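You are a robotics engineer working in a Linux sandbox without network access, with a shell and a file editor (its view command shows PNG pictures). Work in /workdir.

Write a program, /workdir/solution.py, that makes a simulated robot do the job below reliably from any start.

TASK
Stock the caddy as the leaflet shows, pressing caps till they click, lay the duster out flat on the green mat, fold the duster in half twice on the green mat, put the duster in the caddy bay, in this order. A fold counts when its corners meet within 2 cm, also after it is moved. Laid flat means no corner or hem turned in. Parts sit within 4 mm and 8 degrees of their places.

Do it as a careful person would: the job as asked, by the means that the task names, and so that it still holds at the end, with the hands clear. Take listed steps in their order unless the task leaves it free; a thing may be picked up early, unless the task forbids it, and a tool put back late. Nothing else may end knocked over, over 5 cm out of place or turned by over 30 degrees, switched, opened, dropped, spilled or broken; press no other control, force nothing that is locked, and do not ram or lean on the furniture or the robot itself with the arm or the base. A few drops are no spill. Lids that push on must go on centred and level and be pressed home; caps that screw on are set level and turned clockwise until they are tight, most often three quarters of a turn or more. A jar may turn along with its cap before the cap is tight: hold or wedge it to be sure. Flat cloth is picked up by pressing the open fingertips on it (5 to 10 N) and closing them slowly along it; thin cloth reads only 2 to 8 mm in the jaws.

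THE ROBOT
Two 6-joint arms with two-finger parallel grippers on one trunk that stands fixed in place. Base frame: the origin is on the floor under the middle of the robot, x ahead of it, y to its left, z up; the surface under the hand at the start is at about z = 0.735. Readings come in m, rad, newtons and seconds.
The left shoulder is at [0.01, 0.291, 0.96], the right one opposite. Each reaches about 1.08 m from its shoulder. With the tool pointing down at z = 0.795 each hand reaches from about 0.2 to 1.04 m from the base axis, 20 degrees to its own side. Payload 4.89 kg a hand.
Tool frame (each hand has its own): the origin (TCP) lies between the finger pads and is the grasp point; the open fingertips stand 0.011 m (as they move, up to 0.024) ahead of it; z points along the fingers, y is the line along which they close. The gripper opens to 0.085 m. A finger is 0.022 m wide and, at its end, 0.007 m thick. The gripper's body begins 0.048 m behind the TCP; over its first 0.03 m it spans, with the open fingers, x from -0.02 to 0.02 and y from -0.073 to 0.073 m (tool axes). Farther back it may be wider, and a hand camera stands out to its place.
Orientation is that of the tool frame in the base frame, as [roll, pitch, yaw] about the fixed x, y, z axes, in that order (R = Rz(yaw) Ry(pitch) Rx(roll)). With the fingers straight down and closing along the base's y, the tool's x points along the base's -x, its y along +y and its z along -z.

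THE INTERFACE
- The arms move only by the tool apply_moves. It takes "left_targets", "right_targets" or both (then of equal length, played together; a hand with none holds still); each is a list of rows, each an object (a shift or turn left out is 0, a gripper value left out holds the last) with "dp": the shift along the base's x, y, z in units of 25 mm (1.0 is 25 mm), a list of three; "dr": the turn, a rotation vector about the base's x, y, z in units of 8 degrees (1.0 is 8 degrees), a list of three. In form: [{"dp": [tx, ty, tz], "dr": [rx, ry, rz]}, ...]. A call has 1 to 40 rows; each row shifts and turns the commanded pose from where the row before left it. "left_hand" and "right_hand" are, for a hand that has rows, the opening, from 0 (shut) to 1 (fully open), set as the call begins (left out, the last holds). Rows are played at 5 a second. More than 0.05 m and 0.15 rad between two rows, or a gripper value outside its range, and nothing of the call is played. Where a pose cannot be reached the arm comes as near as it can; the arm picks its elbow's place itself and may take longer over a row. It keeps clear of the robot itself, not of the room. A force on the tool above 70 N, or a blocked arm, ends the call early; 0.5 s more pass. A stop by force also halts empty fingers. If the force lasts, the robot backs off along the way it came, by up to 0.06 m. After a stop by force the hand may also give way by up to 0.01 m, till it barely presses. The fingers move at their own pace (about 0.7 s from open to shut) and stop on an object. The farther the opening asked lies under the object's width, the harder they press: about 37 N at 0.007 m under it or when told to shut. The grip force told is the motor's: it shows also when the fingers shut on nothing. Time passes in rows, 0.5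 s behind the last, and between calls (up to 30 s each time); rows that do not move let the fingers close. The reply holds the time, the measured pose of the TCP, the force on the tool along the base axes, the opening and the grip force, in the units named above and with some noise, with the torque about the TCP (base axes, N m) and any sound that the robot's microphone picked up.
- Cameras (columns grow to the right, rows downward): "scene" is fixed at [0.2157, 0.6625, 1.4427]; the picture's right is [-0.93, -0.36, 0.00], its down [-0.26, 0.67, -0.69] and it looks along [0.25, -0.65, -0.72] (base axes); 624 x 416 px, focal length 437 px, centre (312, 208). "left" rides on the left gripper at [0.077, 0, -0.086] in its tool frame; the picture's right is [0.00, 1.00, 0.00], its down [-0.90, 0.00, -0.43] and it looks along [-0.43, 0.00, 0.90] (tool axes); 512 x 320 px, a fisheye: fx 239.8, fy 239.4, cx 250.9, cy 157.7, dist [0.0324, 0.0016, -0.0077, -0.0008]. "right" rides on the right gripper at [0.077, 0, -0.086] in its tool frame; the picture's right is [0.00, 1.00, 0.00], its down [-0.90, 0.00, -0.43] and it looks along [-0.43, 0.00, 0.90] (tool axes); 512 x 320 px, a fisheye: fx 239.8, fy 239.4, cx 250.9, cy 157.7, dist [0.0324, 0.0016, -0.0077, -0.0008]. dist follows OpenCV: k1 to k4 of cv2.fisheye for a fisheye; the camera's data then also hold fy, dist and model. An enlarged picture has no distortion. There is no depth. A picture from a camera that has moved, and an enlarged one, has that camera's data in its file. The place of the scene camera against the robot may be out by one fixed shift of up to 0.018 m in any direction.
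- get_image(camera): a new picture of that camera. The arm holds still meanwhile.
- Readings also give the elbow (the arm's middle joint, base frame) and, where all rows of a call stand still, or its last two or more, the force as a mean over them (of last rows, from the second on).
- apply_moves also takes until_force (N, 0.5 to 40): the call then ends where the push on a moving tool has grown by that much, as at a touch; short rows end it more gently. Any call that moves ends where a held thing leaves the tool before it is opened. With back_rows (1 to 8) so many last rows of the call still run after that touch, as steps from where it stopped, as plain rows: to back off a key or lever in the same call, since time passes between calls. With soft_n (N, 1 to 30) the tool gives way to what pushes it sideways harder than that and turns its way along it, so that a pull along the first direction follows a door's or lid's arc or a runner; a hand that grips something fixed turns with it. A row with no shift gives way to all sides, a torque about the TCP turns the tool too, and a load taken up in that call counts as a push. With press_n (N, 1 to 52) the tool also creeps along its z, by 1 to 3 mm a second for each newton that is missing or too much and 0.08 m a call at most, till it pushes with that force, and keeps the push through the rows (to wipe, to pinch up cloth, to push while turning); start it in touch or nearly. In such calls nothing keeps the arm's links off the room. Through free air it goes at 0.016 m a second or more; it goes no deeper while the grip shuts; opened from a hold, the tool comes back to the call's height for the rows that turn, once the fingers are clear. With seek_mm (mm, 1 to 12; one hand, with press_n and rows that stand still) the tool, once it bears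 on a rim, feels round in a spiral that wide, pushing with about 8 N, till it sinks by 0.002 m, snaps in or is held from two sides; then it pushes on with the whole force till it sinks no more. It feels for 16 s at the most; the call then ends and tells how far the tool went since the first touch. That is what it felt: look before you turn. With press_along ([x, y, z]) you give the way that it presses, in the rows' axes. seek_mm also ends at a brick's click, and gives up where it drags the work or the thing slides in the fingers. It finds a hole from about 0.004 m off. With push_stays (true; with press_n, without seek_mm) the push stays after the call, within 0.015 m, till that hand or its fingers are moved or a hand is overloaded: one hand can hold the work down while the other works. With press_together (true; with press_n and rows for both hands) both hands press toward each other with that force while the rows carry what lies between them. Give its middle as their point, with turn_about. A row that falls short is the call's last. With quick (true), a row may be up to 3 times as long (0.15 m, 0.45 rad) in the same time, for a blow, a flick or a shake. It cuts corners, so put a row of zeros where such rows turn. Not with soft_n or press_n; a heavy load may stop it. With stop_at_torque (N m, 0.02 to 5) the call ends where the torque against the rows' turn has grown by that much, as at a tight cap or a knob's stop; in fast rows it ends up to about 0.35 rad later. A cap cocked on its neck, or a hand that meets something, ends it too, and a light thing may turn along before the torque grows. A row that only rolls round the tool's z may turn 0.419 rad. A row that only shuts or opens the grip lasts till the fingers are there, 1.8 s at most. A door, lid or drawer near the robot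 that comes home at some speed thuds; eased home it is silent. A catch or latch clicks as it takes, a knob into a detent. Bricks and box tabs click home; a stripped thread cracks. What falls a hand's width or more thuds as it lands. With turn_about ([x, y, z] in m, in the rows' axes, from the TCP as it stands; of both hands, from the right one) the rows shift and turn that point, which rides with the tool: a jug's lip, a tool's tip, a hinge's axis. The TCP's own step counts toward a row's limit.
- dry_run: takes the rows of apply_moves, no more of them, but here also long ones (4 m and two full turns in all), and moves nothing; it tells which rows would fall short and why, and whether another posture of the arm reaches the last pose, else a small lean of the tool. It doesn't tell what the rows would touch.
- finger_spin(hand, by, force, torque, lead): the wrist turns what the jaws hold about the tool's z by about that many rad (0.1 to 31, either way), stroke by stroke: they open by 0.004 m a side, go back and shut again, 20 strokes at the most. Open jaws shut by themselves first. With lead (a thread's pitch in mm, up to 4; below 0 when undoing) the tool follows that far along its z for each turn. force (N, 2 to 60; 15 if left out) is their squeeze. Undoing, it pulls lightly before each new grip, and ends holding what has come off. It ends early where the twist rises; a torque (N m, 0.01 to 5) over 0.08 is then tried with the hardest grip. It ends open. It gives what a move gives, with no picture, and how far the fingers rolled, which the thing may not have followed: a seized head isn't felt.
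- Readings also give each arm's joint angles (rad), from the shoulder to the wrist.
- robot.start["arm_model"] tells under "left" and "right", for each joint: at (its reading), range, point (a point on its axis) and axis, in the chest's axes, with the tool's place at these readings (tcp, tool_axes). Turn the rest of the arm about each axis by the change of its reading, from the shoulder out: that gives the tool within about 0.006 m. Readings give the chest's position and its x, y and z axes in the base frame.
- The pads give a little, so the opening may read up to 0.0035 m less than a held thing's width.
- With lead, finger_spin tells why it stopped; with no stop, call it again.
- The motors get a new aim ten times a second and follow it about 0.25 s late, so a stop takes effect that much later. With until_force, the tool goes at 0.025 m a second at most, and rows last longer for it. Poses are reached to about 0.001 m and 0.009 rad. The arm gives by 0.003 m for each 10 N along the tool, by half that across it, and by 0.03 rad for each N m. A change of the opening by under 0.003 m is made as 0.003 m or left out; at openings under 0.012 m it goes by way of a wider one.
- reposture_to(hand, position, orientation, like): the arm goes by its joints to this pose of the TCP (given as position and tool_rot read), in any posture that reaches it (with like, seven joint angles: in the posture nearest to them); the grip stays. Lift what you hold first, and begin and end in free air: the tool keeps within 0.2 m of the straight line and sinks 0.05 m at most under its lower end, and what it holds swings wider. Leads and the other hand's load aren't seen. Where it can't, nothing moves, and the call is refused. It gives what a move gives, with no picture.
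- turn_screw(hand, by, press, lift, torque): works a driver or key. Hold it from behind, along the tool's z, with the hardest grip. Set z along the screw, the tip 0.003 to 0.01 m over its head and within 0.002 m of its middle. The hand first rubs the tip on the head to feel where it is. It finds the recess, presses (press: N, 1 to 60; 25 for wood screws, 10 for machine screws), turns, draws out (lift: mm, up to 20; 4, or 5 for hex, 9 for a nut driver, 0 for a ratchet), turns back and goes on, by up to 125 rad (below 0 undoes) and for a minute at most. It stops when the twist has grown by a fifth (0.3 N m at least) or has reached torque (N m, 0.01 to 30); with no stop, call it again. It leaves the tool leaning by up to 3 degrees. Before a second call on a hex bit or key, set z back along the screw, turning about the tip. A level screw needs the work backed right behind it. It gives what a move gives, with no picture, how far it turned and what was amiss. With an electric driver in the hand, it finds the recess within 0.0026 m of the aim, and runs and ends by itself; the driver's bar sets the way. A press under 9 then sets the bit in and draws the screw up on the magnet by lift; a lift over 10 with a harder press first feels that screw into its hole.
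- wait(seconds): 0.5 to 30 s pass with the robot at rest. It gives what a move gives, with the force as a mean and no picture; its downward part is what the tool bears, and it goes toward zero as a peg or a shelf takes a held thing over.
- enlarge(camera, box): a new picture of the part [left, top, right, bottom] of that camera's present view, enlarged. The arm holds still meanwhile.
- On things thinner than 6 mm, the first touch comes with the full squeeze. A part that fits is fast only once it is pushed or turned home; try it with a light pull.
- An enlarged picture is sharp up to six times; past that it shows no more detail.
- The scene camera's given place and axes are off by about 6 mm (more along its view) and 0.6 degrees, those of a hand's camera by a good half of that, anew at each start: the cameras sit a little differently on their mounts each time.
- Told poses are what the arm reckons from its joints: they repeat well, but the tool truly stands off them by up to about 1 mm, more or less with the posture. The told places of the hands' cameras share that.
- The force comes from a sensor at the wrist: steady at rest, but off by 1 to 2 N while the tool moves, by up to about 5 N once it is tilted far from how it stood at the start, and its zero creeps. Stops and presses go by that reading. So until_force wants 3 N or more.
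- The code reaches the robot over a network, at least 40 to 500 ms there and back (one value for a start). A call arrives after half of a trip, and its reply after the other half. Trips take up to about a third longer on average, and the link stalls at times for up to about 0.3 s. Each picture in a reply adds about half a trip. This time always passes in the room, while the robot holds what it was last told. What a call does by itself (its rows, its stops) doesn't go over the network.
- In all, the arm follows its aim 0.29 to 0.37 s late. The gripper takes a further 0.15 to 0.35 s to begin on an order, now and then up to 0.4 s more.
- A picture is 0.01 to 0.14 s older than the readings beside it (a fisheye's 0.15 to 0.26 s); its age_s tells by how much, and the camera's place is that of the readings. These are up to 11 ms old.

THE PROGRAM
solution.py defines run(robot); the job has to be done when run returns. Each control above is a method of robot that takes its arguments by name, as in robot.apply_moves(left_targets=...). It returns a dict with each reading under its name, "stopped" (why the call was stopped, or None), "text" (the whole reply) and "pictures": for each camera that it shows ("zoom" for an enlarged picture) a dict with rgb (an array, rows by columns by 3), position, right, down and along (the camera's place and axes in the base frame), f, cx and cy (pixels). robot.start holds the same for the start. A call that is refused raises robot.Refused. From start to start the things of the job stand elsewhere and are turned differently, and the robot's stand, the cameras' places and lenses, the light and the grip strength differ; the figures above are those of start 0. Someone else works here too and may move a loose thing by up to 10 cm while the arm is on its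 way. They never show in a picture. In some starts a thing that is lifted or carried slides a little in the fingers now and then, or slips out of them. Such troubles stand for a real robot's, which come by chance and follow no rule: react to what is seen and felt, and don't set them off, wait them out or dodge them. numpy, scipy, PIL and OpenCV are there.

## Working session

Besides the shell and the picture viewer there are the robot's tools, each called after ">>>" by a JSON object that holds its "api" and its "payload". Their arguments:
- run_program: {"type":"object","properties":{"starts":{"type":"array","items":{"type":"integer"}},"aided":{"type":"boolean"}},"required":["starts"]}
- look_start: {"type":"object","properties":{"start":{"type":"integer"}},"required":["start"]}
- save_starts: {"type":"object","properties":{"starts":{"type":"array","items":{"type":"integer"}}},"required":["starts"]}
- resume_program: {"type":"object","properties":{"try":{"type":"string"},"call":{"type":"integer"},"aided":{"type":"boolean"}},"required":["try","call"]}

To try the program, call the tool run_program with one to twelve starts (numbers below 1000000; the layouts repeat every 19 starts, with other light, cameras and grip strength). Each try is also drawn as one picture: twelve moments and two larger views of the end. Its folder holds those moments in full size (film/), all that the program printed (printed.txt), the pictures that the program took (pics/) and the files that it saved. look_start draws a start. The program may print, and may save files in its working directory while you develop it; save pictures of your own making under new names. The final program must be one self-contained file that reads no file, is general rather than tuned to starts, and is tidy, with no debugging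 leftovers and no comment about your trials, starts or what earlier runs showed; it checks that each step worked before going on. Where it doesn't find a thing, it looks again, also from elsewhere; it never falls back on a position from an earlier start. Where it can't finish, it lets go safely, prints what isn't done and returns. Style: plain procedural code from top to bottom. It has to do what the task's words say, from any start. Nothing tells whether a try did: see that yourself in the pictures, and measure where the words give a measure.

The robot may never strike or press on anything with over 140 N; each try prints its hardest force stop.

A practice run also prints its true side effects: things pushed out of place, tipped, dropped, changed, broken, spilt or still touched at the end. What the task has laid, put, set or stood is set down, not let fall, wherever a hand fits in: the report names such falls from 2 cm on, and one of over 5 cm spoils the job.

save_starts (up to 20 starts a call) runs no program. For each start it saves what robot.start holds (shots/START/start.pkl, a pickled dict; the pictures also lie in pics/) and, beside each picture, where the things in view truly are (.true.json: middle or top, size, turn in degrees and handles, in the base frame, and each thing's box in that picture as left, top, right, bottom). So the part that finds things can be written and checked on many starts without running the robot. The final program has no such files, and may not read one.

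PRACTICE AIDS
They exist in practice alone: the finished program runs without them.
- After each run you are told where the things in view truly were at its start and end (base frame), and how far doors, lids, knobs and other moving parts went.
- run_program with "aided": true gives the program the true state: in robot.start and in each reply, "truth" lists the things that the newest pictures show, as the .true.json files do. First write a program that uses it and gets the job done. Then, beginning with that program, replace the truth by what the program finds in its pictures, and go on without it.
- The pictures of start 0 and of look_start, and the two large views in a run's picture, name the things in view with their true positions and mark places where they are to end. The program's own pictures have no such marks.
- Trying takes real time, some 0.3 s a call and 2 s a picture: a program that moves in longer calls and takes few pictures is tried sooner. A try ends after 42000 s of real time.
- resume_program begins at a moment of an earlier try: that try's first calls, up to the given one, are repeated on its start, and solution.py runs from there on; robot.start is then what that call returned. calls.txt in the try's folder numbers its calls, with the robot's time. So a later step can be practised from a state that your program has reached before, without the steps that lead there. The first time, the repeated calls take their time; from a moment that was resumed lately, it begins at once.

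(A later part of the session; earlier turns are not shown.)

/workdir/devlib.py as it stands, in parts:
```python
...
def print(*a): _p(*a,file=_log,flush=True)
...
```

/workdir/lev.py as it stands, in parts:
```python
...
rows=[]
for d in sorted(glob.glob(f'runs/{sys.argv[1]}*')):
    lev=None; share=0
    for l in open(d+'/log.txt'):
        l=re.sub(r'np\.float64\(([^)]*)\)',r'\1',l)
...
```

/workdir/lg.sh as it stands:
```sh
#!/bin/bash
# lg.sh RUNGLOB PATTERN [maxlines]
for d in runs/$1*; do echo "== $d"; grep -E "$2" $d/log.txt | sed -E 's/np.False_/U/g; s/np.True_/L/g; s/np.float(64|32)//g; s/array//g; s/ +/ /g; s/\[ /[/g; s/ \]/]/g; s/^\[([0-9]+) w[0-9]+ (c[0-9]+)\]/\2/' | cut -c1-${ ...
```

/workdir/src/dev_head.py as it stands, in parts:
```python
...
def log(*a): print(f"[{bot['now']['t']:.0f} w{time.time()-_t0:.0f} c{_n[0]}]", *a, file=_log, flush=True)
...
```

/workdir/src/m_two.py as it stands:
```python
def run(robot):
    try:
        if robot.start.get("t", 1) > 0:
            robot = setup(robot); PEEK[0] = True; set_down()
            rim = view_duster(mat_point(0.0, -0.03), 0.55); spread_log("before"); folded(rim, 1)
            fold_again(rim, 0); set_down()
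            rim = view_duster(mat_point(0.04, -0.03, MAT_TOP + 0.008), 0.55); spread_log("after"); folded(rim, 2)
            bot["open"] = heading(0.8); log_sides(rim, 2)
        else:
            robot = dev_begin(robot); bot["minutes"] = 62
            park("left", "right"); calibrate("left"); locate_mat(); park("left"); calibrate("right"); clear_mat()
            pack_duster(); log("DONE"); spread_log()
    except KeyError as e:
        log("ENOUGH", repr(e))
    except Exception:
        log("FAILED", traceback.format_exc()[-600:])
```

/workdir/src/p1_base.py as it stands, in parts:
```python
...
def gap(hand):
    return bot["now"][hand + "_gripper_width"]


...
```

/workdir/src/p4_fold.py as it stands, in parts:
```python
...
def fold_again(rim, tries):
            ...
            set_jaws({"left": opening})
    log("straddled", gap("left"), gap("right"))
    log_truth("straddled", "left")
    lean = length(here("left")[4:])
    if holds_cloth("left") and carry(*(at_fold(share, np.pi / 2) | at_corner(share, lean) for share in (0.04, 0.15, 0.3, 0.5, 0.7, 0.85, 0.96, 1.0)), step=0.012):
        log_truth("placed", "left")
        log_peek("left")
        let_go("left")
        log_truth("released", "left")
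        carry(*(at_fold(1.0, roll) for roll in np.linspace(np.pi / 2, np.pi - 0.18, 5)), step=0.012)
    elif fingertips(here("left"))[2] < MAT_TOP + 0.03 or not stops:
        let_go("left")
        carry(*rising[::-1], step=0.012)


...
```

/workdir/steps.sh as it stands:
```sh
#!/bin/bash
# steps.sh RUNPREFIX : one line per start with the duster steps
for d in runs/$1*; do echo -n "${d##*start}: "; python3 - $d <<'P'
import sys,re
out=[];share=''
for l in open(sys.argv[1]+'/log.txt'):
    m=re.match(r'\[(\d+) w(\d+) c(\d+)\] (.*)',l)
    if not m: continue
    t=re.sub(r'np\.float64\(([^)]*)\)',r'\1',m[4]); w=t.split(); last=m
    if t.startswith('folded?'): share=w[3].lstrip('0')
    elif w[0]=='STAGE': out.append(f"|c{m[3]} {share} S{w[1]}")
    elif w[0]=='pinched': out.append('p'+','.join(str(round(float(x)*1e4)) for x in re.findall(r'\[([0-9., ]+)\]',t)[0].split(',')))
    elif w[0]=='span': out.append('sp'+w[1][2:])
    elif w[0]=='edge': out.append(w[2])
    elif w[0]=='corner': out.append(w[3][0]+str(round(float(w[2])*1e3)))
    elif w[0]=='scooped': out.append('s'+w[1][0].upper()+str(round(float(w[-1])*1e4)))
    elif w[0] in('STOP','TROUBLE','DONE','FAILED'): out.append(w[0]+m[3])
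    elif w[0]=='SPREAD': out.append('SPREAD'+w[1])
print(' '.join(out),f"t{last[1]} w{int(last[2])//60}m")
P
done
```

>>> {"api": "run_program", "payload": {"starts": [5,8,9,17,13,14,6,18,26,30], "aided": true}}

```text
start 5: the program ran to its end; ended at 1264 s after 687 calls; force stops 0; side effects: none; picture: runs/059_start5/film.png
truly, at the start (base frame, m): cleaning caddy middle [0.469, -0.051, 0.749], turned 176.0 degrees; cleaner bottle middle [0.514, -0.304, 0.779], turned -54.0 degrees; swab tube middle [0.421, -0.316, 0.77], turned -65.0 degrees; dusting brush middle [0.62, -0.139, 0.775], turned -63.0 degrees; air blower middle [0.795, -0.251, 0.787], turned 152.0 degrees; bottle cap middle [0.701, -0.277, 0.747], turned -35.0 degrees; tube cap middle [0.576, -0.314, 0.745], turned 58.0 degrees; brush cap middle [0.74, -0.372, 0.749], turned 121.0 degrees; duster middle [0.774, -0.115, 0.755], its own corners [[0.708, -0.15, 0.736], [0.695, -0.076, 0.756], [0.865, -0.099, 0.736], [0.831, -0.179, 0.743]], 23% lying open; green mat top [0.609, 0.227, 0.737], turned -94.0 degrees; caddy bay top [0.471, -0.027, 0.742], turned 176.0 degrees; leaflet middle [0.944, 0.161, 0.868], turned -94.0 degrees; radio housing middle [0.608, -0.525, 0.795], turned -94.0 degrees; channel knob middle [0.512, -0.468, 0.745], turned 86.0 degrees; short antenna middle [0.683, -0.461, 0.784], turned 86.0 degrees; red tape gun middle [0.602, 0.542, 0.764], turned 6.0 degrees
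truly, at the end (base frame, m): cleaning caddy middle [0.5, -0.208, 0.748], turned -154.0 degrees; cleaner bottle middle [0.53, -0.351, 0.779], turned -66.0 degrees; swab tube middle [0.431, -0.365, 0.77], turned -81.0 degrees; dusting brush middle [0.62, -0.139, 0.775], turned -64.0 degrees; air blower middle [0.795, -0.251, 0.787], turned 152.0 degrees; bottle cap middle [0.701, -0.277, 0.747], turned -35.0 degrees; tube cap middle [0.581, -0.329, 0.745], turned 51.0 degrees; brush cap middle [0.74, -0.372, 0.749], turned 121.0 degrees; duster middle [0.622, 0.197, 0.741], its own corners [[0.694, 0.338, 0.74], [0.481, 0.316, 0.753], [0.503, 0.033, 0.738], [0.665, 0.134, 0.744]], 79% lying open; green mat top [0.609, 0.227, 0.737], turned -94.0 degrees; caddy bay top [0.489, -0.185, 0.741], turned -154.0 degrees; radio housing middle [0.608, -0.525, 0.795], turned -94.0 degrees; channel knob middle [0.512, -0.468, 0.745], turned 86.0 degrees; volume knob middle [0.476, -0.545, 0.743], turned 86.0 degrees; short antenna middle [0.683, -0.461, 0.784], turned 86.0 degrees; antenna holder middle [0.683, -0.461, 0.747], turned -94.0 degrees
truly, parts that move: spares carton right bottom flap turns from 90 (shut) to 0 (open) degrees: -0 at the start, -0 to -0 on the way, -0 at the end; spares carton back bottom flap turns from 90 (shut) to 0 (open) degrees: 0 at the start, 0 to 0 on the way, 0 at the end; spares carton right wall turns from 90 (shut) to 0 (open) degrees: 2 at the start, 2 to 2 on the way, 2 at the end; spares carton back wall turns from 90 (shut) to 0 (open) degrees: 178 at the start, 178 to 178 on the way, 178 at the end; spares carton right top flap turns from 90 (shut) to 0 (open) degrees: -0 at the start, -0 to -0 on the way, -0 at the end; spares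 carton back top flap turns from 90 (shut) to 0 (open) degrees: 0 at the start, 0 to 0 on the way, 0 at the end

start 8: the program ran to its end; ended at 1093 s after 586 calls; force stops 0; side effects: none; picture: runs/059_start8/film.png
truly, at the start (base frame, m): cleaning caddy middle [0.427, 0.073, 0.749], turned -13.0 degrees; cleaner bottle middle [0.548, -0.149, 0.779], turned -127.0 degrees; swab tube middle [0.617, -0.165, 0.77], turned -22.0 degrees; dusting brush middle [0.503, -0.336, 0.775], turned 158.0 degrees; air blower middle [0.398, -0.262, 0.787], turned -16.0 degrees; bottle cap middle [0.714, -0.2, 0.747], turned -107.0 degrees; tube cap middle [0.316, -0.268, 0.745], turned -72.0 degrees; brush cap middle [0.557, -0.217, 0.749], turned 40.0 degrees; duster middle [0.69, -0.027, 0.755], its own corners [[0.627, -0.066, 0.736], [0.608, 0.007, 0.756], [0.779, -0.004, 0.736], [0.751, -0.086, 0.743]], 23% lying open; green mat top [0.502, 0.304, 0.737], turned -90.0 degrees; caddy bay top [0.422, 0.05, 0.742], turned -13.0 degrees; short antenna middle [0.622, -0.377, 0.784], turned 90.0 degrees; leaflet middle [0.832, 0.282, 0.868], turned -92.0 degrees; antenna holder middle [0.622, -0.377, 0.747], turned -90.0 degrees; radio housing middle [0.552, -0.447, 0.795], turned -90.0 degrees; leaflet middle [0.834, -0.619, 0.868], turned -90.0 degrees
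truly, at the end (base frame, m): cleaning caddy middle [0.427, -0.136, 0.748], turned 109.0 degrees; cleaner bottle middle [0.585, -0.154, 0.779], turned -141.0 degrees; swab tube middle [0.617, -0.165, 0.77], turned -22.0 degrees; dusting brush middle [0.503, -0.336, 0.775], turned 158.0 degrees; air blower middle [0.439, -0.315, 0.759], turned 19.0 degrees; bottle cap middle [0.714, -0.2, 0.747], turned -107.0 degrees; tube cap middle [0.316, -0.268, 0.745], turned -73.0 degrees; brush cap middle [0.598, -0.204, 0.749], turned 89.0 degrees; duster middle [0.614, 0.276, 0.753], its own corners [[0.593, 0.406, 0.764], [0.612, 0.221, 0.748], [0.578, 0.308, 0.738], [0.622, 0.158, 0.767]], 23% lying open; green mat top [0.502, 0.304, 0.737], turned -90.0 degrees; caddy bay top [0.451, -0.128, 0.741], turned 109.0 degrees; radio housing middle [0.552, -0.447, 0.795], turned -90.0 degrees; channel knob middle [0.452, -0.396, 0.745], turned 90.0 degrees; short antenna middle [0.622, -0.377, 0.784], turned 90.0 degrees; volume knob middle [0.421, -0.476, 0.743], turned 90.0 degrees; antenna holder middle [0.622, -0.377, 0.747], turned -90.0 degrees
truly, parts that move: spares carton right wall turns from 90 (shut) to 0 (open) degrees: 2 at the start, 2 to 2 on the way, 2 at the end; spares carton right top flap turns from 90 (shut) to 0 (open) degrees: -0 at the start, -0 to -0 on the way, -0 at the end; spares carton back top flap turns from 90 (shut) to 0 (open) degrees: 0 at the start, 0 to 0 on the way, 0 at the end; spares carton right bottom flap turns from 90 (shut) to 0 (open) degrees: -0 at the start, -0 to -0 on the way, -0 at the end

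start 9: the program ran to its end; ended at 1093 s after 633 calls; force stops 0; side effects: none; picture: runs/059_start9/film.png
truly, at the start (base frame, m): cleaning caddy middle [0.499, 0.014, 0.749], turned 22.0 degrees; cleaner bottle middle [0.436, -0.324, 0.779], turned 172.0 degrees; swab tube middle [0.665, -0.183, 0.77], turned -115.0 degrees; dusting brush middle [0.682, -0.348, 0.775], turned 102.0 degrees; air blower middle [0.781, -0.234, 0.787], turned -26.0 degrees; bottle cap middle [0.403, -0.267, 0.747], turned -64.0 degrees; tube cap middle [0.487, -0.407, 0.745], turned -170.0 degrees; brush cap middle [0.392, -0.182, 0.749], turned 173.0 degrees; duster middle [0.791, -0.118, 0.756], its own corners [[0.739, -0.153, 0.736], [0.708, -0.086, 0.736], [0.819, -0.141, 0.784], [0.84, -0.211, 0.736]], 20% lying open; green mat top [0.544, 0.23, 0.737], turned -86.0 degrees; caddy bay top [0.509, -0.009, 0.742], turned 22.0 degrees; leaflet middle [0.884, 0.216, 0.868], turned -86.0 degrees; short antenna middle [0.719, -0.438, 0.784], turned 94.0 degrees; radio housing middle [0.655, -0.513, 0.795], turned -86.0 degrees; antenna holder middle [0.719, -0.438, 0.747], turned -86.0 degrees; channel knob middle [0.551, -0.471, 0.745], turned 94.0 degrees
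truly, at the end (base frame, m): cleaning caddy middle [0.502, -0.212, 0.748], turned 114.0 degrees; cleaner bottle middle [0.453, -0.364, 0.779], turned 147.0 degrees; swab tube middle [0.665, -0.183, 0.77], turned -115.0 degrees; dusting brush middle [0.682, -0.348, 0.775], turned 102.0 degrees; air blower middle [0.781, -0.234, 0.787], turned -26.0 degrees; bottle cap middle [0.419, -0.366, 0.747], turned -102.0 degrees; tube cap middle [0.487, -0.407, 0.745], turned -170.0 degrees; brush cap middle [0.355, -0.329, 0.749], turned 72.0 degrees; duster middle [0.576, 0.191, 0.744], its own corners [[0.48, 0.07, 0.738], [0.441, 0.297, 0.74], [0.672, 0.236, 0.748], [0.611, 0.114, 0.74]], 61% lying open; green mat top [0.544, 0.23, 0.737], turned -86.0 degrees; caddy bay top [0.524, -0.202, 0.741], turned 114.0 degrees; channel knob middle [0.551, -0.471, 0.745], turned 94.0 degrees; radio housing middle [0.655, -0.513, 0.795], turned -86.0 degrees; volume knob middle [0.528, -0.553, 0.743], turned 94.0 degrees; short antenna middle [0.719, -0.438, 0.784], turned 94.0 degrees; antenna holder middle [0.719, -0.438, 0.747], turned -86.0 degrees
truly, parts that move: spares carton right wall turns from 90 (shut) to 0 (open) degrees: 2 at the start, 2 to 2 on the way, 2 at the end; spares carton right bottom flap turns from 90 (shut) to 0 (open) degrees: -0 at the start, -0 to -0 on the way, -0 at the end; spares carton back wall turns from 90 (shut) to 0 (open) degrees: 178 at the start, 178 to 178 on the way, 178 at the end; spares carton right top flap turns from 90 (shut) to 0 (open) degrees: -0 at the start, -0 to -0 on the way, -0 at the end; spares carton back top flap turns from 90 (shut) to 0 (open) degrees: 0 at the start, 0 to 0 on the way, 0 at the end; spares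 carton back bottom flap turns from 90 (shut) to 0 (open) degrees: 0 at the start, 0 to 0 on the way, 0 at the end

start 17: the program ran to its end; ended at 856 s after 513 calls; force stops 0; side effects: none; picture: runs/059_start17/film.png
truly, at the start (base frame, m): cleaning caddy middle [0.398, -0.019, 0.749], turned 88.0 degrees; cleaner bottle middle [0.714, -0.282, 0.779], turned 83.0 degrees; swab tube middle [0.416, -0.414, 0.77], turned -129.0 degrees; dusting brush middle [0.537, -0.311, 0.775], turned 71.0 degrees; air blower middle [0.318, -0.212, 0.787], turned 82.0 degrees; bottle cap middle [0.458, -0.338, 0.747], turned -114.0 degrees; tube cap middle [0.395, -0.359, 0.745], turned -69.0 degrees; brush cap middle [0.439, -0.263, 0.749], turned 38.0 degrees; duster middle [0.694, -0.183, 0.752], its own corners [[0.636, -0.195, 0.736], [0.607, -0.138, 0.744], [0.748, -0.204, 0.736], [0.76, -0.261, 0.738]], 23% lying open; green mat top [0.486, 0.192, 0.737], turned -90.0 degrees; caddy bay top [0.423, -0.019, 0.742], turned 88.0 degrees; short antenna middle [0.611, -0.489, 0.784], turned 90.0 degrees; radio housing middle [0.541, -0.559, 0.795], turned -90.0 degrees; leaflet middle [0.814, 0.166, 0.868], turned -90.0 degrees; antenna holder middle [0.611, -0.489, 0.747], turned -90.0 degrees; channel knob middle [0.441, -0.508, 0.745], turned 90.0 degrees
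truly, at the end (base frame, m): cleaning caddy middle [0.421, -0.249, 0.758], turned 110.0 degrees; cleaner bottle middle [0.714, -0.282, 0.779], turned 83.0 degrees; swab tube middle [0.416, -0.414, 0.77], turned -129.0 degrees; dusting brush middle [0.548, -0.363, 0.749], turned 19.0 degrees; air blower middle [0.358, -0.436, 0.755], turned -3.0 degrees; bottle cap middle [0.453, -0.373, 0.747], turned -122.0 degrees; tube cap middle [0.395, -0.36, 0.745], turned -69.0 degrees; brush cap middle [0.482, -0.351, 0.749], turned 105.0 degrees; duster middle [0.561, 0.157, 0.747], its own corners [[0.519, 0.221, 0.738], [0.423, 0.092, 0.756], [0.592, 0.13, 0.743], [0.612, 0.206, 0.754]], 40% lying open; green mat top [0.486, 0.192, 0.737], turned -90.0 degrees; caddy bay top [0.445, -0.241, 0.752], turned 110.0 degrees; radio housing middle [0.541, -0.559, 0.795], turned -90.0 degrees; short antenna middle [0.611, -0.489, 0.784], turned 90.0 degrees; channel knob middle [0.441, -0.508, 0.745], turned 90.0 degrees; antenna holder middle [0.611, -0.489, 0.747], turned -90.0 degrees; volume knob middle [0.411, -0.588, 0.743], turned 90.0 degrees
truly, parts that move: spares carton right wall turns from 90 (shut) to 0 (open) degrees: 2 at the start, 2 to 2 on the way, 2 at the end; spares carton right top flap turns from 90 (shut) to 0 (open) degrees: -0 at the start, -0 to -0 on the way, -0 at the end; spares carton back wall turns from 90 (shut) to 0 (open) degrees: 178 at the start, 178 to 178 on the way, 178 at the end; spares carton back top flap turns from 90 (shut) to 0 (open) degrees: 0 at the start, 0 to 0 on the way, 0 at the end; spares carton right bottom flap turns from 90 (shut) to 0 (open) degrees: -0 at the start, -0 to -0 on the way, -0 at the end

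start 13: the program ran to its end; ended at 985 s after 589 calls; force stops 0; side effects: none; picture: runs/059_start13/film.png
truly, at the start (base frame, m): cleaning caddy middle [0.543, 0.019, 0.749], turned -172.0 degrees; cleaner bottle middle [0.684, -0.173, 0.779], turned -92.0 degrees; swab tube middle [0.467, -0.287, 0.77], turned -89.0 degrees; dusting brush middle [0.835, -0.236, 0.775], turned 44.0 degrees; air blower middle [0.563, -0.196, 0.787], turned 171.0 degrees; bottle cap middle [0.6, -0.303, 0.747], turned -79.0 degrees; tube cap middle [0.436, -0.193, 0.745], turned -112.0 degrees; brush cap middle [0.824, -0.129, 0.749], turned 153.0 degrees; duster middle [0.834, -0.021, 0.755], its own corners [[0.775, -0.066, 0.736], [0.749, 0.004, 0.756], [0.92, 0.01, 0.736], [0.901, -0.074, 0.743]], 23% lying open; green mat top [0.612, 0.288, 0.737], turned -84.0 degrees; caddy bay top [0.54, 0.043, 0.742], turned -172.0 degrees; channel knob middle [0.636, -0.413, 0.745], turned 96.0 degrees; short antenna middle [0.803, -0.377, 0.784], turned 96.0 degrees; radio housing middle [0.74, -0.453, 0.795], turned -84.0 degrees; antenna holder middle [0.803, -0.377, 0.747], turned -84.0 degrees; volume knob middle [0.614, -0.496, 0.743], turned 96.0 degrees
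truly, at the end (base frame, m): cleaning caddy middle [0.579, -0.158, 0.748], turned -145.0 degrees; cleaner bottle middle [0.715, -0.249, 0.779], turned -98.0 degrees; swab tube middle [0.467, -0.287, 0.77], turned -89.0 degrees; dusting brush middle [0.835, -0.236, 0.775], turned 44.0 degrees; air blower middle [0.611, -0.305, 0.787], turned 168.0 degrees; bottle cap middle [0.609, -0.333, 0.747], turned -91.0 degrees; tube cap middle [0.436, -0.193, 0.745], turned -112.0 degrees; brush cap middle [0.824, -0.129, 0.749], turned 153.0 degrees; duster middle [0.69, 0.269, 0.749], its own corners [[0.646, 0.45, 0.747], [0.684, 0.253, 0.738], [0.787, 0.177, 0.751], [0.579, 0.28, 0.743]], 33% lying open; green mat top [0.612, 0.288, 0.737], turned -84.0 degrees; caddy bay top [0.565, -0.138, 0.741], turned -145.0 degrees; volume knob middle [0.614, -0.496, 0.743], turned 96.0 degrees; channel knob middle [0.636, -0.413, 0.745], turned 96.0 degrees; radio housing middle [0.74, -0.453, 0.795], turned -84.0 degrees
truly, parts that move: spares carton right bottom flap turns from 90 (shut) to 0 (open) degrees: -0 at the start, -0 to -0 on the way, -0 at the end; spares carton right wall turns from 90 (shut) to 0 (open) degrees: 2 at the start, 2 to 2 on the way, 2 at the end; spares carton back bottom flap turns from 90 (shut) to 0 (open) degrees: 0 at the start, 0 to 0 on the way, 0 at the end; spares carton back wall turns from 90 (shut) to 0 (open) degrees: 178 at the start, 178 to 178 on the way, 178 at the end; spares carton right top flap turns from 90 (shut) to 0 (open) degrees: -0 at the start, -0 to -0 on the way, -0 at the end; spares carton back top flap turns from 90 (shut) to 0 (open) degrees: 0 at the start, 0 to 0 on the way, 0 at the end

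start 14: the program ran to its end; ended at 942 s after 447 calls; force stops 0; side effects: none; picture: runs/059_start14/film.png
truly, at the start (base frame, m): cleaning caddy middle [0.534, 0.063, 0.749], turned 19.0 degrees; cleaner bottle middle [0.713, -0.251, 0.779], turned -138.0 degrees; swab tube middle [0.533, -0.123, 0.77], turned -13.0 degrees; dusting brush middle [0.603, -0.288, 0.775], turned 60.0 degrees; air blower middle [0.459, -0.228, 0.787], turned -78.0 degrees; bottle cap middle [0.647, -0.16, 0.747], turned -66.0 degrees; tube cap middle [0.443, -0.14, 0.745], turned -32.0 degrees; brush cap middle [0.673, -0.327, 0.749], turned -81.0 degrees; duster middle [0.798, -0.026, 0.752], its own corners [[0.732, -0.074, 0.736], [0.708, 0.011, 0.744], [0.853, -0.033, 0.736], [0.829, -0.119, 0.736]], 24% lying open; green mat top [0.603, 0.316, 0.737], turned -88.0 degrees; caddy bay top [0.542, 0.04, 0.742], turned 19.0 degrees; leaflet middle [0.931, 0.306, 0.868], turned -90.0 degrees; channel knob middle [0.578, -0.385, 0.745], turned 92.0 degrees; radio housing middle [0.679, -0.433, 0.795], turned -88.0 degrees; short antenna middle [0.747, -0.361, 0.784], turned 92.0 degrees; antenna holder middle [0.747, -0.361, 0.747], turned -88.0 degrees
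truly, at the end (base frame, m): cleaning caddy middle [0.539, -0.127, 0.748], turned 111.0 degrees; cleaner bottle middle [0.713, -0.251, 0.779], turned -138.0 degrees; swab tube middle [0.688, -0.217, 0.77], turned 5.0 degrees; dusting brush middle [0.603, -0.288, 0.775], turned 60.0 degrees; air blower middle [0.478, -0.274, 0.787], turned -117.0 degrees; bottle cap middle [0.701, -0.158, 0.747], turned -76.0 degrees; tube cap middle [0.42, -0.265, 0.745], turned -42.0 degrees; brush cap middle [0.673, -0.327, 0.749], turned -81.0 degrees; duster middle [0.669, 0.303, 0.748], its own corners [[0.544, 0.303, 0.738], [0.632, 0.182, 0.739], [0.634, 0.307, 0.738], [0.672, 0.451, 0.738]], 38% lying open; green mat top [0.603, 0.316, 0.737], turned -88.0 degrees; caddy bay top [0.562, -0.118, 0.741], turned 111.0 degrees; volume knob middle [0.55, -0.466, 0.743], turned 92.0 degrees; radio housing middle [0.679, -0.433, 0.795], turned -88.0 degrees; channel knob middle [0.578, -0.385, 0.745], turned 92.0 degrees; short antenna middle [0.747, -0.361, 0.784], turned 92.0 degrees
truly, parts that move: spares carton right bottom flap turns from 90 (shut) to 0 (open) degrees: -0 at the start, -0 to -0 on the way, -0 at the end; spares carton right top flap turns from 90 (shut) to 0 (open) degrees: -0 at the start, -0 to -0 on the way, -0 at the end; spares carton right wall turns from 90 (shut) to 0 (open) degrees: 2 at the start, 2 to 2 on the way, 2 at the end; spares carton back top flap turns from 90 (shut) to 0 (open) degrees: 0 at the start, 0 to 0 on the way, 0 at the end

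start 6: the program ran to its end; ended at 1248 s after 732 calls; force stops 0; side effects: none; picture: runs/059_start6/film.png
truly, at the start (base frame, m): cleaning caddy middle [0.45, 0.02, 0.749], turned 1.0 degrees; cleaner bottle middle [0.683, -0.187, 0.779], turned 134.0 degrees; swab tube middle [0.416, -0.159, 0.77], turned -113.0 degrees; dusting brush middle [0.42, -0.247, 0.775], turned 179.0 degrees; air blower middle [0.491, -0.188, 0.787], turned -41.0 degrees; bottle cap middle [0.605, -0.207, 0.747], turned 1.0 degrees; tube cap middle [0.619, -0.076, 0.745], turned 112.0 degrees; brush cap middle [0.729, -0.095, 0.749], turned 32.0 degrees; duster middle [0.709, 0.032, 0.755], its own corners [[0.651, -0.014, 0.736], [0.624, 0.056, 0.756], [0.795, 0.064, 0.736], [0.777, -0.02, 0.743]], 23% lying open; green mat top [0.484, 0.338, 0.737], turned -84.0 degrees; caddy bay top [0.45, -0.005, 0.742], turned 1.0 degrees; short antenna middle [0.683, -0.324, 0.784], turned 96.0 degrees; radio housing middle [0.621, -0.401, 0.795], turned -84.0 degrees; leaflet middle [0.825, 0.335, 0.868], turned -84.0 degrees; antenna holder middle [0.683, -0.324, 0.747], turned -84.0 degrees; channel knob middle [0.516, -0.363, 0.745], turned 96.0 degrees
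truly, at the end (base frame, m): cleaning caddy middle [0.465, -0.106, 0.748], turned 116.0 degrees; cleaner bottle middle [0.683, -0.187, 0.779], turned 134.0 degrees; swab tube middle [0.46, -0.237, 0.77], turned -158.0 degrees; dusting brush middle [0.423, -0.252, 0.775], turned 175.0 degrees; air blower middle [0.586, -0.233, 0.787], turned -39.0 degrees; bottle cap middle [0.607, -0.207, 0.747], turned -2.0 degrees; tube cap middle [0.622, -0.075, 0.745], turned 112.0 degrees; brush cap middle [0.729, -0.095, 0.749], turned 32.0 degrees; duster middle [0.595, 0.302, 0.749], its own corners [[0.433, 0.367, 0.738], [0.561, 0.181, 0.747], [0.582, 0.242, 0.757], [0.611, 0.392, 0.739]], 49% lying open; green mat top [0.484, 0.338, 0.737], turned -84.0 degrees; caddy bay top [0.487, -0.096, 0.741], turned 116.0 degrees; radio housing middle [0.621, -0.401, 0.795], turned -84.0 degrees; volume knob middle [0.495, -0.445, 0.743], turned 96.0 degrees; channel knob middle [0.516, -0.363, 0.745], turned 96.0 degrees; short antenna middle [0.683, -0.324, 0.784], turned 96.0 degrees; antenna holder middle [0.683, -0.324, 0.747], turned -84.0 degrees
truly, parts that move: spares carton right top flap turns from 90 (shut) to 0 (open) degrees: -0 at the start, -0 to -0 on the way, -0 at the end; spares carton right wall turns from 90 (shut) to 0 (open) degrees: 2 at the start, 2 to 2 on the way, 2 at the end

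start 18: the program ran to its end; ended at 1091 s after 548 calls; force stops 0; side effects: none; picture: runs/059_start18/film.png
truly, at the start (base frame, m): cleaning caddy middle [0.57, -0.133, 0.748], turned -93.0 degrees; cleaner bottle middle [0.715, -0.275, 0.779], turned 90.0 degrees; swab tube middle [0.502, -0.428, 0.77], turned -87.0 degrees; dusting brush middle [0.557, -0.375, 0.775], turned 169.0 degrees; air blower middle [0.439, -0.301, 0.787], turned 75.0 degrees; bottle cap middle [0.619, -0.276, 0.747], turned -73.0 degrees; tube cap middle [0.701, -0.411, 0.745], turned -121.0 degrees; brush cap middle [0.628, -0.396, 0.749], turned 127.0 degrees; duster middle [0.822, -0.19, 0.757], its own corners [[0.784, -0.228, 0.736], [0.737, -0.176, 0.743], [0.84, -0.208, 0.796], [0.877, -0.29, 0.736]], 20% lying open; green mat top [0.653, 0.189, 0.737], turned -93.0 degrees; caddy bay top [0.545, -0.132, 0.741], turned -93.0 degrees; radio housing middle [0.672, -0.563, 0.795], turned -93.0 degrees; short antenna middle [0.745, -0.496, 0.784], turned 87.0 degrees; channel knob middle [0.575, -0.508, 0.745], turned 87.0 degrees; volume knob middle [0.541, -0.587, 0.743], turned 87.0 degrees; antenna holder middle [0.745, -0.496, 0.747], turned -93.0 degrees
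truly, at the end (base frame, m): cleaning caddy middle [0.555, -0.249, 0.748], turned -153.0 degrees; cleaner bottle middle [0.727, -0.295, 0.779], turned 104.0 degrees; swab tube middle [0.499, -0.431, 0.77], turned -83.0 degrees; dusting brush middle [0.508, -0.404, 0.775], turned -173.0 degrees; air blower middle [0.437, -0.305, 0.787], turned 65.0 degrees; bottle cap middle [0.552, -0.424, 0.747], turned -85.0 degrees; tube cap middle [0.701, -0.411, 0.745], turned -121.0 degrees; brush cap middle [0.628, -0.396, 0.749], turned 127.0 degrees; duster middle [0.731, 0.149, 0.749], its own corners [[0.654, 0.101, 0.74], [0.722, 0.289, 0.761], [0.658, 0.045, 0.747], [0.765, 0.199, 0.778]], 27% lying open; green mat top [0.653, 0.189, 0.737], turned -93.0 degrees; caddy bay top [0.544, -0.227, 0.741], turned -153.0 degrees; channel knob middle [0.575, -0.508, 0.745], turned 87.0 degrees; radio housing middle [0.672, -0.563, 0.795], turned -93.0 degrees; volume knob middle [0.541, -0.587, 0.743], turned 87.0 degrees; short antenna middle [0.745, -0.496, 0.784], turned 87.0 degrees
truly, parts that move: spares carton right bottom flap turns from 90 (shut) to 0 (open) degrees: -0 at the start, -0 to -0 on the way, -0 at the end; spares carton back bottom flap turns from 90 (shut) to 0 (open) degrees: 0 at the start, 0 to 0 on the way, 0 at the end; spares carton right wall turns from 90 (shut) to 0 (open) degrees: 2 at the start, 2 to 2 on the way, 2 at the end; spares carton back wall turns from 90 (shut) to 0 (open) degrees: 178 at the start, 178 to 178 on the way, 178 at the end; spares carton right top flap turns from 90 (shut) to 0 (open) degrees: -0 at the start, -0 to -0 on the way, -0 at the end; spares carton back top flap turns from 90 (shut) to 0 (open) degrees: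 0 at the start, 0 to 0 on the way, 0 at the end

start 26: the program ran to its end; ended at 1030 s after 578 calls; force stops 0; side effects: none; picture: runs/059_start26/film.png
truly, at the start (base frame, m): cleaning caddy middle [0.384, -0.002, 0.749], turned -139.0 degrees; cleaner bottle middle [0.674, -0.213, 0.779], turned -175.0 degrees; swab tube middle [0.334, -0.25, 0.77], turned 103.0 degrees; dusting brush middle [0.44, -0.383, 0.775], turned 88.0 degrees; air blower middle [0.49, -0.305, 0.787], turned -16.0 degrees; bottle cap middle [0.261, -0.252, 0.747], turned 122.0 degrees; tube cap middle [0.35, -0.376, 0.745], turned 124.0 degrees; brush cap middle [0.694, -0.37, 0.749], turned 123.0 degrees; duster middle [0.667, -0.136, 0.751], its own corners [[0.597, -0.162, 0.736], [0.562, -0.099, 0.748], [0.751, -0.135, 0.736], [0.731, -0.206, 0.736]], 27% lying open; green mat top [0.455, 0.22, 0.737], turned -91.0 degrees; caddy bay top [0.368, 0.016, 0.742], turned -139.0 degrees; leaflet middle [0.787, 0.184, 0.868], turned -90.0 degrees; short antenna middle [0.564, -0.463, 0.784], turned 89.0 degrees; antenna holder middle [0.564, -0.463, 0.747], turned -91.0 degrees; radio housing middle [0.493, -0.531, 0.795], turned -91.0 degrees; channel knob middle [0.394, -0.479, 0.745], turned 89.0 degrees
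truly, at the end (base frame, m): cleaning caddy middle [0.368, -0.22, 0.748], turned -151.0 degrees; cleaner bottle middle [0.674, -0.213, 0.779], turned -175.0 degrees; swab tube middle [0.283, -0.304, 0.77], turned 90.0 degrees; dusting brush middle [0.44, -0.383, 0.775], turned 88.0 degrees; air blower middle [0.491, -0.311, 0.787], turned -10.0 degrees; bottle cap middle [0.256, -0.257, 0.747], turned 116.0 degrees; tube cap middle [0.346, -0.394, 0.745], turned 117.0 degrees; brush cap middle [0.694, -0.37, 0.749], turned 123.0 degrees; duster middle [0.352, -0.22, 0.747], its own corners [[0.368, -0.118, 0.742], [0.363, -0.123, 0.744], [0.39, -0.145, 0.747], [0.386, -0.133, 0.75]], 27% lying open; green mat top [0.455, 0.22, 0.737], turned -91.0 degrees; caddy bay top [0.356, -0.199, 0.741], turned -151.0 degrees; red tape gun middle [0.432, 0.535, 0.764], turned 9.0 degrees; spares carton right wall middle [0.423, 0.751, 0.74], turned to 2.0 degrees (shut 90.0, open 0.0); spares carton right top flap middle [0.513, 0.749, 0.74], turned to -0.0 degrees (shut 90.0, open 0.0); spares carton back wall middle [0.424, 0.786, 0.747], turned to 178.0 degrees (shut 90.0, open 0.0); spares carton back top flap middle [0.517, 0.784, 0.747], turned to 0.0 degrees (shut 90.0, open 0.0)
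truly, parts that move: spares carton right wall turns from 90 (shut) to 0 (open) degrees: 2 at the start, 2 to 2 on the way, 2 at the end; spares carton right top flap turns from 90 (shut) to 0 (open) degrees: -0 at the start, -0 to -0 on the way, -0 at the end; spares carton back wall turns from 90 (shut) to 0 (open) degrees: 178 at the start, 178 to 178 on the way, 178 at the end; spares carton back top flap turns from 90 (shut) to 0 (open) degrees: 0 at the start, 0 to 0 on the way, 0 at the end

start 30: the program ran to its end; ended at 667 s after 356 calls; force stops 0; side effects: none; picture: runs/059_start30/film.png
truly, at the start (base frame, m): cleaning caddy middle [0.452, 0.062, 0.749], turned -106.0 degrees; cleaner bottle middle [0.529, -0.115, 0.779], turned 40.0 degrees; swab tube middle [0.666, -0.192, 0.77], turned -98.0 degrees; dusting brush middle [0.401, -0.302, 0.775], turned 24.0 degrees; air blower middle [0.541, -0.282, 0.787], turned -162.0 degrees; bottle cap middle [0.403, -0.122, 0.747], turned -128.0 degrees; tube cap middle [0.336, -0.199, 0.745], turned 25.0 degrees; brush cap middle [0.763, -0.317, 0.749], turned -132.0 degrees; duster middle [0.693, -0.084, 0.755], its own corners [[0.641, -0.099, 0.736], [0.617, -0.038, 0.736], [0.718, -0.108, 0.784], [0.728, -0.184, 0.736]], 20% lying open; green mat top [0.537, 0.274, 0.737], turned -93.0 degrees; caddy bay top [0.428, 0.069, 0.742], turned -106.0 degrees; short antenna middle [0.62, -0.413, 0.784], turned 87.0 degrees; antenna holder middle [0.62, -0.413, 0.747], turned -93.0 degrees; radio housing middle [0.546, -0.478, 0.795], turned -93.0 degrees; leaflet middle [0.874, 0.237, 0.868], turned -94.0 degrees; channel knob middle [0.449, -0.422, 0.745], turned 87.0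 degrees
truly, at the end (base frame, m): cleaning caddy middle [0.433, -0.161, 0.748], turned -154.0 degrees; cleaner bottle middle [0.392, -0.334, 0.779], turned 26.0 degrees; swab tube middle [0.666, -0.192, 0.77], turned -98.0 degrees; dusting brush middle [0.377, -0.307, 0.775], turned 1.0 degrees; air blower middle [0.541, -0.282, 0.787], turned -162.0 degrees; bottle cap middle [0.34, -0.23, 0.747], turned -148.0 degrees; tube cap middle [0.321, -0.209, 0.745], turned 10.0 degrees; brush cap middle [0.763, -0.317, 0.749], turned -132.0 degrees; duster middle [0.416, -0.161, 0.745], its own corners [[0.461, -0.078, 0.747], [0.448, -0.071, 0.756], [0.448, -0.06, 0.742], [0.452, -0.078, 0.748]], 27% lying open; green mat top [0.537, 0.274, 0.737], turned -93.0 degrees; caddy bay top [0.423, -0.139, 0.741], turned -154.0 degrees; channel knob middle [0.449, -0.422, 0.745], turned 87.0 degrees; volume knob middle [0.415, -0.5, 0.743], turned 87.0 degrees; radio housing middle [0.546, -0.478, 0.795], turned -93.0 degrees; red tape gun middle [0.525, 0.589, 0.764], turned 7.0 degrees; short antenna middle [0.62, -0.413, 0.784], turned 87.0 degrees
truly, parts that move: spares carton right bottom flap turns from 90 (shut) to 0 (open) degrees: -0 at the start, -0 to -0 on the way, -0 at the end; spares carton right wall turns from 90 (shut) to 0 (open) degrees: 2 at the start, 2 to 2 on the way, 2 at the end; spares carton back bottom flap turns from 90 (shut) to 0 (open) degrees: 0 at the start, 0 to 0 on the way, 0 at the end; spares carton back wall turns from 90 (shut) to 0 (open) degrees: 178 at the start, 178 to 178 on the way, 178 at the end; spares carton right top flap turns from 90 (shut) to 0 (open) degrees: -0 at the start, -0 to -0 on the way, -0 at the end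; spares carton back top flap turns from 90 (shut) to 0 (open) degrees: 0 at the start, 0 to 0 on the way, 0 at the end
```

```bash
cd /workdir; sed -i "s/    elif w\[0\]=='span'/    elif w[0]=='HELD': out.append(('L' if w[2]=='True' else 'T')+w[3].lstrip('0')+'@'+m[3])\n    elif w[0]=='straddled': out.append('str'+str(round(float(w[1])*1e4)))\n    elif w[0]=='span'/" steps.sh; ./steps.sh 059; W=200 ./lg.sh 058 . 30
```

```text
13: |c89 .22 S0 p35 T.37@120 STOP129 p0 p20 sp203 L.45@169 STOP178 p20 sp267 L.7@196 |c205 .7 S0 flip p23,23 sp272 |c236 .99 S0 d5 d7 d9 |c266 .99 S0 d9 |c279 .99 S1 p23,23 |c322 .5 S2 sR23 str27 |c361 .25 S0 p23 T.32@391 p27 sp208 L.16@427 |c437 .32 S0 p39 T.27@467 p27 sp212 L.26@503 p31 sp212 L.44@530 STOP539 p0 p35 sp216 L.07@579 |c589 .31 S0 t985 w70m
14: |c85 .22 S0 p32 T.3@115 p20 sp16 L.42@151 p23 sp333 L.58@179 p0 p20 sp212 L.15@228 |c238 .49 S0 p23 T.46@268 p32 sp26 L.56@295 p35 p23 sp179 L.37@335 |c344 .37 S0 p99 T.23@376 p41 sp244 L.27@412 p35 p17 |c447 .37 S0 t940 w72m
17: |c92 .22 S0 p28 T.27@122 p28 sp155 L.51@149 p25 sp245 L.4@176 p20 sp179 L.55@203 p25 sp189 L.59@230 p20 sp248 L.42@257 p8 p39 sp156 |c301 .55 S0 p25 T.37@321 p0 p31 sp29 L.37@361 p28 sp167 L.54@388 STOP396 p20 sp227 L.51@415 p11 p20 sp162 L.45@455 p20 sp174 L.41@482 p25 sp155 |c513 .39 S0 t856 w69m
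18: |c102 .17 S0 p41 T.3@132 p0 p30 sp177 L.48@172 p19 sp209 L.73@199 |c207 .73 S0 flip p22,19 sp257 |c237 1.0 S0 d15 |c252 1.0 S0 d14 |c267 1.0 S0 flip p19,22 sp264 |c297 1.01 S0 d10 d9 |c320 1.01 S1 p22,22 |c363 .5 S2 sR19 str30 |c402 .26 S0 p19 T.34@432 p22 sp202 L.31@459 p0 p22 sp193 L.29@499 p22 sp144 L.27@526 p11 |c548 .27 S0 t1090 w72m
26: |c84 .25 S0 p26 T.3@114 p23 sp192 L.35@141 p20 sp252 L.35@168 p23 sp136 L.57@195 STOP204 p0 p23 sp219 L.47@235 p26 sp167 L.36@262 p26 sp126 |c293 .26 S0 p23 T.29@323 p23 sp339 L.54@350 p20 sp229 L.78@377 |c385 .8 S0 flip p20,23 sp255 |c415 .99 S0 d17 d5 |c436 1.0 S0 d10 |c449 1.0 S1 p23,23 |c492 .5 S2 sR26 str26 |c548 .24 S3 sR23 |c578 .24 S0 t1030 w71m
30: |c82 .18 S0 p37 T.28@112 p22 sp255 L.51@139 STOP148 p22 sp22 L.74@166 |c174 .74 S0 flip p22,22 sp264 |c204 .99 S0 d6 w11 |c223 .99 S1 p30,30 |c266 .5 S2 sR19 str30 |c321 .25 S3 sR41 DONE356 SPREAD23 t666 w36m
5: |c83 .21 S0 p41 T.26@113 p0 p27 sp171 L.57@153 STOP162 p24 sp205 L.64@180 |c192 .64 S0 flip p24,24 sp259 |c222 .99 S0 w20 |c233 1.0 S1 p27,27 |c276 .5 S2 sR109 |c295 .49 S2 sR109 |c314 .49 S2 sR53 |c333 .49 S2 sR112 |c352 .49 S0 p24 T.39@382 p41 sp264 L.5@409 STOP418 p0 p24 sp182 L.57@449 p27 sp281 L.44@476 STOP485 p20 sp203 L.76@503 |c511 .76 S0 flip p24,32 STOP526 sp295 |c538 .37 S0 p36 T.34@558 p32 sp31 L.41@585 p12 p32 sp202 L.47@625 p27 sp254 L.37@652 p27 sp182 L.77@679 |c687 .78 S0 t1264 w89m
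6: |c85 .21 S0 p32 T.4@114 p27 sp263 L.36@141 p25 sp204 L.63@168 |c177 .63 S0 flip p27,27 sp258 |c207 .97 S0 d7 w20 |c226 .98 S0 d5 d12 |c248 .98 S1 p25,25 |c291 .49 S2 sR20 str92 |c332 .25 S0 p35 T.21@362 p32 sp151 L.19@398 |c408 .31 S0 p32 T.16@439 |c451 .18 S0 p47 T.27@481 p27 sp174 L.25@517 |c527 .22 S0 p47 T.33@557 p25 sp218 L.46@593 p0 p25 sp128 L.46@633 p20 sp225 L.45@669 p25 sp214 L.51@696 STOP706 p0 p15 |c732 .49 S0 t1248 w93m
8: |c85 .21 S0 p36 T.3@114 p17 p20 sp195 L.35@154 p20 sp196 L.65@181 |c189 .66 S0 flip p17,25 |c210 .68 S0 flip p25,25 sp256 |c240 .97 S0 d12 w24 |c260 .98 S0 w16 |c270 .98 S0 flip p25,20 sp265 |c300 .99 S0 d8 d9 |c323 .99 S0 d8 d6 |c345 .99 S1 p25,25 |c388 .5 S2 sR25 str25 |c428 .25 S0 p73 T.27@458 p20 sp223 L.28@485 p28 sp178 L.21@512 |c520 .23 S0 p28 T.19@550 p28 sp189 L.21@577 |c586 .22 S0 t1093 w71m
9: |c86 .17 S0 p84 T.42@106 p0 p24 sp3 L.61@146 p24 sp236 L.5@173 p24 sp186 L.5@200 p24 sp188 L.57@227 p24 sp244 L.45@254 p0 p24 sp191 |c298 .73 S0 flip p33,20 sp25 |c328 .98 S0 d8 w19 |c348 .99 S0 d13 |c362 .99 S1 p24,24 |c405 .5 S2 sR9 |c424 .48 S0 p20 T.49@454 p33 sp247 L.44@481 p29 sp239 L.5@508 STOP517 p0 p29 sp173 L.43@548 p20 sp165 L.38@575 p20 sp156 L.33@602 p20 sp162 |c633 .6 S0 t1093 w79m
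== runs/058_start0
c15 T view 0.52 0.753 [[324, 182, 744], [330, 181, 748], [620, 196, 753], [614, 197, 747]]
c15 SPREAD before 296 [7, 290, 9, 290] [[-148, -7, -4], [-142, -8, 0], [148, 7, 5], [142, 8, -1]]
c15 folded? 1 share 0.51 [0. 2. 4. 4.] [2. 0. 1. 7.] -2 4
c27 scooped right 2 0.0 0.0003 0.0099
c35 T view 0.53 0.753 [[324, 182, 744], [330, 178, 747], [619, 195, 753], [614, 197, 747]]
c35 SPREAD after 295 [8, 290, 8, 290] [[-148, -6, -4], [-142, -10, -1], [147, 7, 5], [142, 9, -1]]
c35 folded? 2 share 0.49
c35 folded? 2 share 0.49
```

```bash
cd /workdir
cat > f2.py <<'E'
# f2.py RUN : corner offsets (mm) along the folding steps
import sys,glob,re,numpy as np
for d in sorted(glob.glob(f'runs/{sys.argv[1]}*')):
    on=False; last=None; out=[]
    for l in open(d+'/log.txt'):
        m=re.match(r'\[(\d+) w(\d+) c(\d+)\] +(.*)',l)
        if not m: continue
        t=m[4]; w=t.split()
        if w[0]=='T' and w[1] in('view','released'):
            k=np.array(eval(t[t.index('[['):])); D=np.linalg.norm(k[:,None]-k[None],axis=-1)
            if D.max()<70:
                s=f"c{m[3]} {w[1]} top{w[3][2:]} max{D.max():.0f} nb{[round(D[i,(i+1)%4]) for i in range(4)]} {(k-[*k.mean(0)[:2].round(),737 if w[1]=='view' else k[:,2].min()]).astype(int).tolist()}"
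            elif np.sort(D.ravel())[7]<45 and D.max()>270:
                p=[(i,j) for i in range(4) for j in range(i) if D[i,j]<45]; p.sort(key=lambda q:k[q[0],0])
                s=f"c{m[3]} strip top{w[3][2:]} "+' '.join(f"{(i,j)}{(k[i]-k[j])[:2].tolist()} z{k[i,2]-737},{k[j,2]-737}" for i,j in p)
            else: on=False; continue
            on=True
            if s.split(' ',1)[1]!=last: out.append(s)
            last=s.split(' ',1)[1]
        elif on and (w[0]=='folded?' and '[' in t or w[0] in('heights','scooped','straddled','DONE')):
            s=re.sub(r' +',' ',t).replace('folded? ','F').replace('share ','').replace('.]',']').replace('. ',' ')
            if s not in out[-1]: out[-1]+=' | '+s
    print('==',d); print('\n'.join(o.replace(', ',',') for o in out))
E
python3 f2.py 059; python3 - <<'E'
import glob,re,cv2,numpy as np
tiles=[]
for s,a,b in ((13,279,361),(18,320,402),(26,449,578),(30,223,356),(6,248,332),(8,345,428),(5,233,352),(9,362,424)):
    for f in sorted(glob.glob(f'/workdir/runs/059_start{s}/views/*.pkl')):
        n=int(f[-7:-4])
        if a<n<=b: print(s,n,end='; ')
E
```

```text
== runs/059_start13
c307 strip top75 (1,0)[0,0] z1,3 (3,2)[-2,-3] z13,1 | F1 0.5 [-1 -1 -1 1] [3 1 1 4] -2 3 | heights [-2 8] | scooped right 2 0.0 0.0006 0.0023 | straddled 0.0027 0.0023
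c350 released top847 max26 nb[16,17,10,20] [[9,-10,16],[-4,0,15],[-3,7,0],[-4,4,9]]
c361 view top76 max28 nb[15,15,10,27] [[12,-13,4],[1,-3,8],[-5,9,1],[-6,6,10]] | F2 0.25 [-7 0 3 14] [ 4 5 2 16] -4 11
== runs/059_start14

== runs/059_start17

== runs/059_start18
c348 strip top751 (3,2)[-2,-4] z7,14 (1,0)[-3,-8] z11,1 | F1 0.5 [-0 0 0 3] [1 1 6 3] -3 3 | heights [ 6 10] | scooped right 2 0.0 0.0005 0.0019 | straddled 0.003 0.0019
c391 released top846 max25 nb[6,20,15,22] [[0,7,0],[1,3,4],[6,-7,20],[-8,-2,19]]
c402 view top756 max31 nb[3,28,17,27] [[-7,12,1],[-6,9,2],[11,-13,7],[1,-7,19]] | F2 0.26 [-4 2 3 13] [ 6 0 19 1] -3 13
== runs/059_start26
c477 strip top75 (3,2)[0,-3] z4,5 (1,0)[-3,-7] z5,4 | F1 0.5 [-1 -1 0 0] [6 1 3 6] -3 4 | heights [-1 -2] | scooped right 2 0.0 0.0003 0.0026 | straddled 0.0026 0.0026
c522 released top849 max33 nb[6,29,10,26] [[8,7,0],[4,3,2],[-5,-5,28],[-7,-5,18]]
c533 view top765 max29 nb[6,26,13,19] [[1,11,2],[-4,7,3],[4,-16,11],[-1,-4,14]] | F2 0.24 [-11 -3 2 11] [6 4 5 3] -3 9 | heights [ -3 -26] | scooped right 4 0.0 0.0001 0.0023
c578 view top769 max35 nb[7,35,13,25] [[-9,12,5],[-14,7,7],[13,-15,10],[9,-3,13]] | F2 0.24 [-10 -5 0 17] [ 2 9 3 10] -3 9
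== runs/059_start30
c251 strip top752 (3,0)[2,-3] z1,2 (2,1)[7,7] z1,15 | F1 0.5 [-1 1 -1 0] [1 1 6 3] -4 4 | heights [ 7 -2] | scooped right 2 0.0 0.0008 0.0019 | straddled 0.003 0.0019
c295 released top843 max18 nb[5,13,18,11] [[3,-4,13],[0,-1,11],[4,4,0],[-7,1,14]]
c306 view top756 max18 nb[15,13,14,12] [[6,-9,8],[-4,2,12],[0,7,1],[-2,-1,12]] | F2 0.25 [-6 -0 0 7] [3 5 8 2] -3 6 | heights [ 6 12] | scooped right 4 0.0 0.0008 0.0041
c351 view top762 max23 nb[17,18,19,9] [[9,-6,10],[-4,1,19],[-4,12,5],[0,-6,11]] | F2 0.25 [-5 -4 3 8] [ 1 6 12 4] -2 8 | heights [-26] | DONE
== runs/059_start5
c261 strip top75 (1,0)[-1,-1] z4,2 (3,2)[0,-2] z7,9 | F1 0.5 [-1 -1 -3 2] [1 1 6 4] -5 4 | heights [4 1] | scooped right 2 0.0 -0.0 0.0109
c295 strip top751 (1,0)[-1,-3] z4,3 (3,2)[0,-2] z7,9 | F1 0.49 [-3 -1 -5 1] [2 1 7 5] -4 3 | scooped right 2 0.0 0.0002 0.0109
c314 strip top751 (1,0)[-1,-2] z4,2 (3,2)[0,-2] z7,9 | F1 0.49 [-5 -0 -3 -0] [3 1 7 4] -4 4 | scooped right 2 0.0 -0.0 0.0053
c333 strip top751 (1,0)[-2,-6] z3,3 (3,2)[0,-2] z7,9 | F1 0.49 [-5 -0 -5 0] [5 0 7 5] -3 5 | scooped right 2 0.0 0.0001 0.0112
c352 strip top752 (1,0)[0,-1] z4,2 (3,2)[0,-2] z7,9 | F1 0.49 [-5 -0 -2 -2] [4 0 6 3] -3 3
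== runs/059_start6
c276 strip top75 (1,0)[2,3] z1,1 (3,2)[-7,-2] z13,1 | F1 0.49 [-2 -1 -2 2] [9 1 0 6] -5 6 | heights [7 8] | scooped right 2 0.0 0.0006 0.002 | straddled 0.0092 0.002
== runs/059_start8
c373 strip top751 (2,1)[-1,6] z1,3 (3,0)[-9,-2] z1,13 | F1 0.5 [-2 0 -2 -1] [1 1 4 3] -4 3 | heights [10 -4] | scooped right 2 0.0 -0.0 0.0025 | straddled 0.0025 0.0025
c417 released top847 max36 nb[36,29,20,3] [[6,6,2],[-5,-19,26],[-6,8,15],[6,4,0]]
c428 view top761 max38 nb[38,35,17,3] [[1,11,3],[2,-27,9],[-3,7,17],[1,9,1]] | F2 0.25 [-11 -6 1 21] [ 1 12 2 0] -6 6
== runs/059_start9
c390 strip top75 (3,0)[3,-2] z3,1 (2,1)[11,6] z12,1 | F1 0.5 [-2 0 -3 1] [3 1 1 3] -3 2 | heights [-10 8] | scooped right 2 0.0 0.0006 0.0009
c424 strip top756 (3,0)[3,-2] z3,1 (2,1)[11,6] z12,1 | F1 0.48 [-3 -1 -6 -0] [ 4 16 1 3] -4 13
13 307; 13 313; 13 318; 13 322; 13 361; 18 348; 18 354; 18 359; 18 363; 18 402; 26 477; 26 483; 26 488; 26 492; 26 533; 26 539; 26 544; 26 548; 26 553; 26 578; 30 251; 30 257; 30 262; 30 266; 30 306; 30 312; 30 317; 30 321; 30 326; 30 351; 30 356; 6 276; 6 282; 6 287; 6 291; 6 332; 8 373; 8 379; 8 384; 8 388; 8 428; 5 261; 5 267; 5 272; 5 276; 5 295; 5 314; 5 333; 5 352; 9 390; 9 396; 9 401; 9 405; 9 424; 
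```

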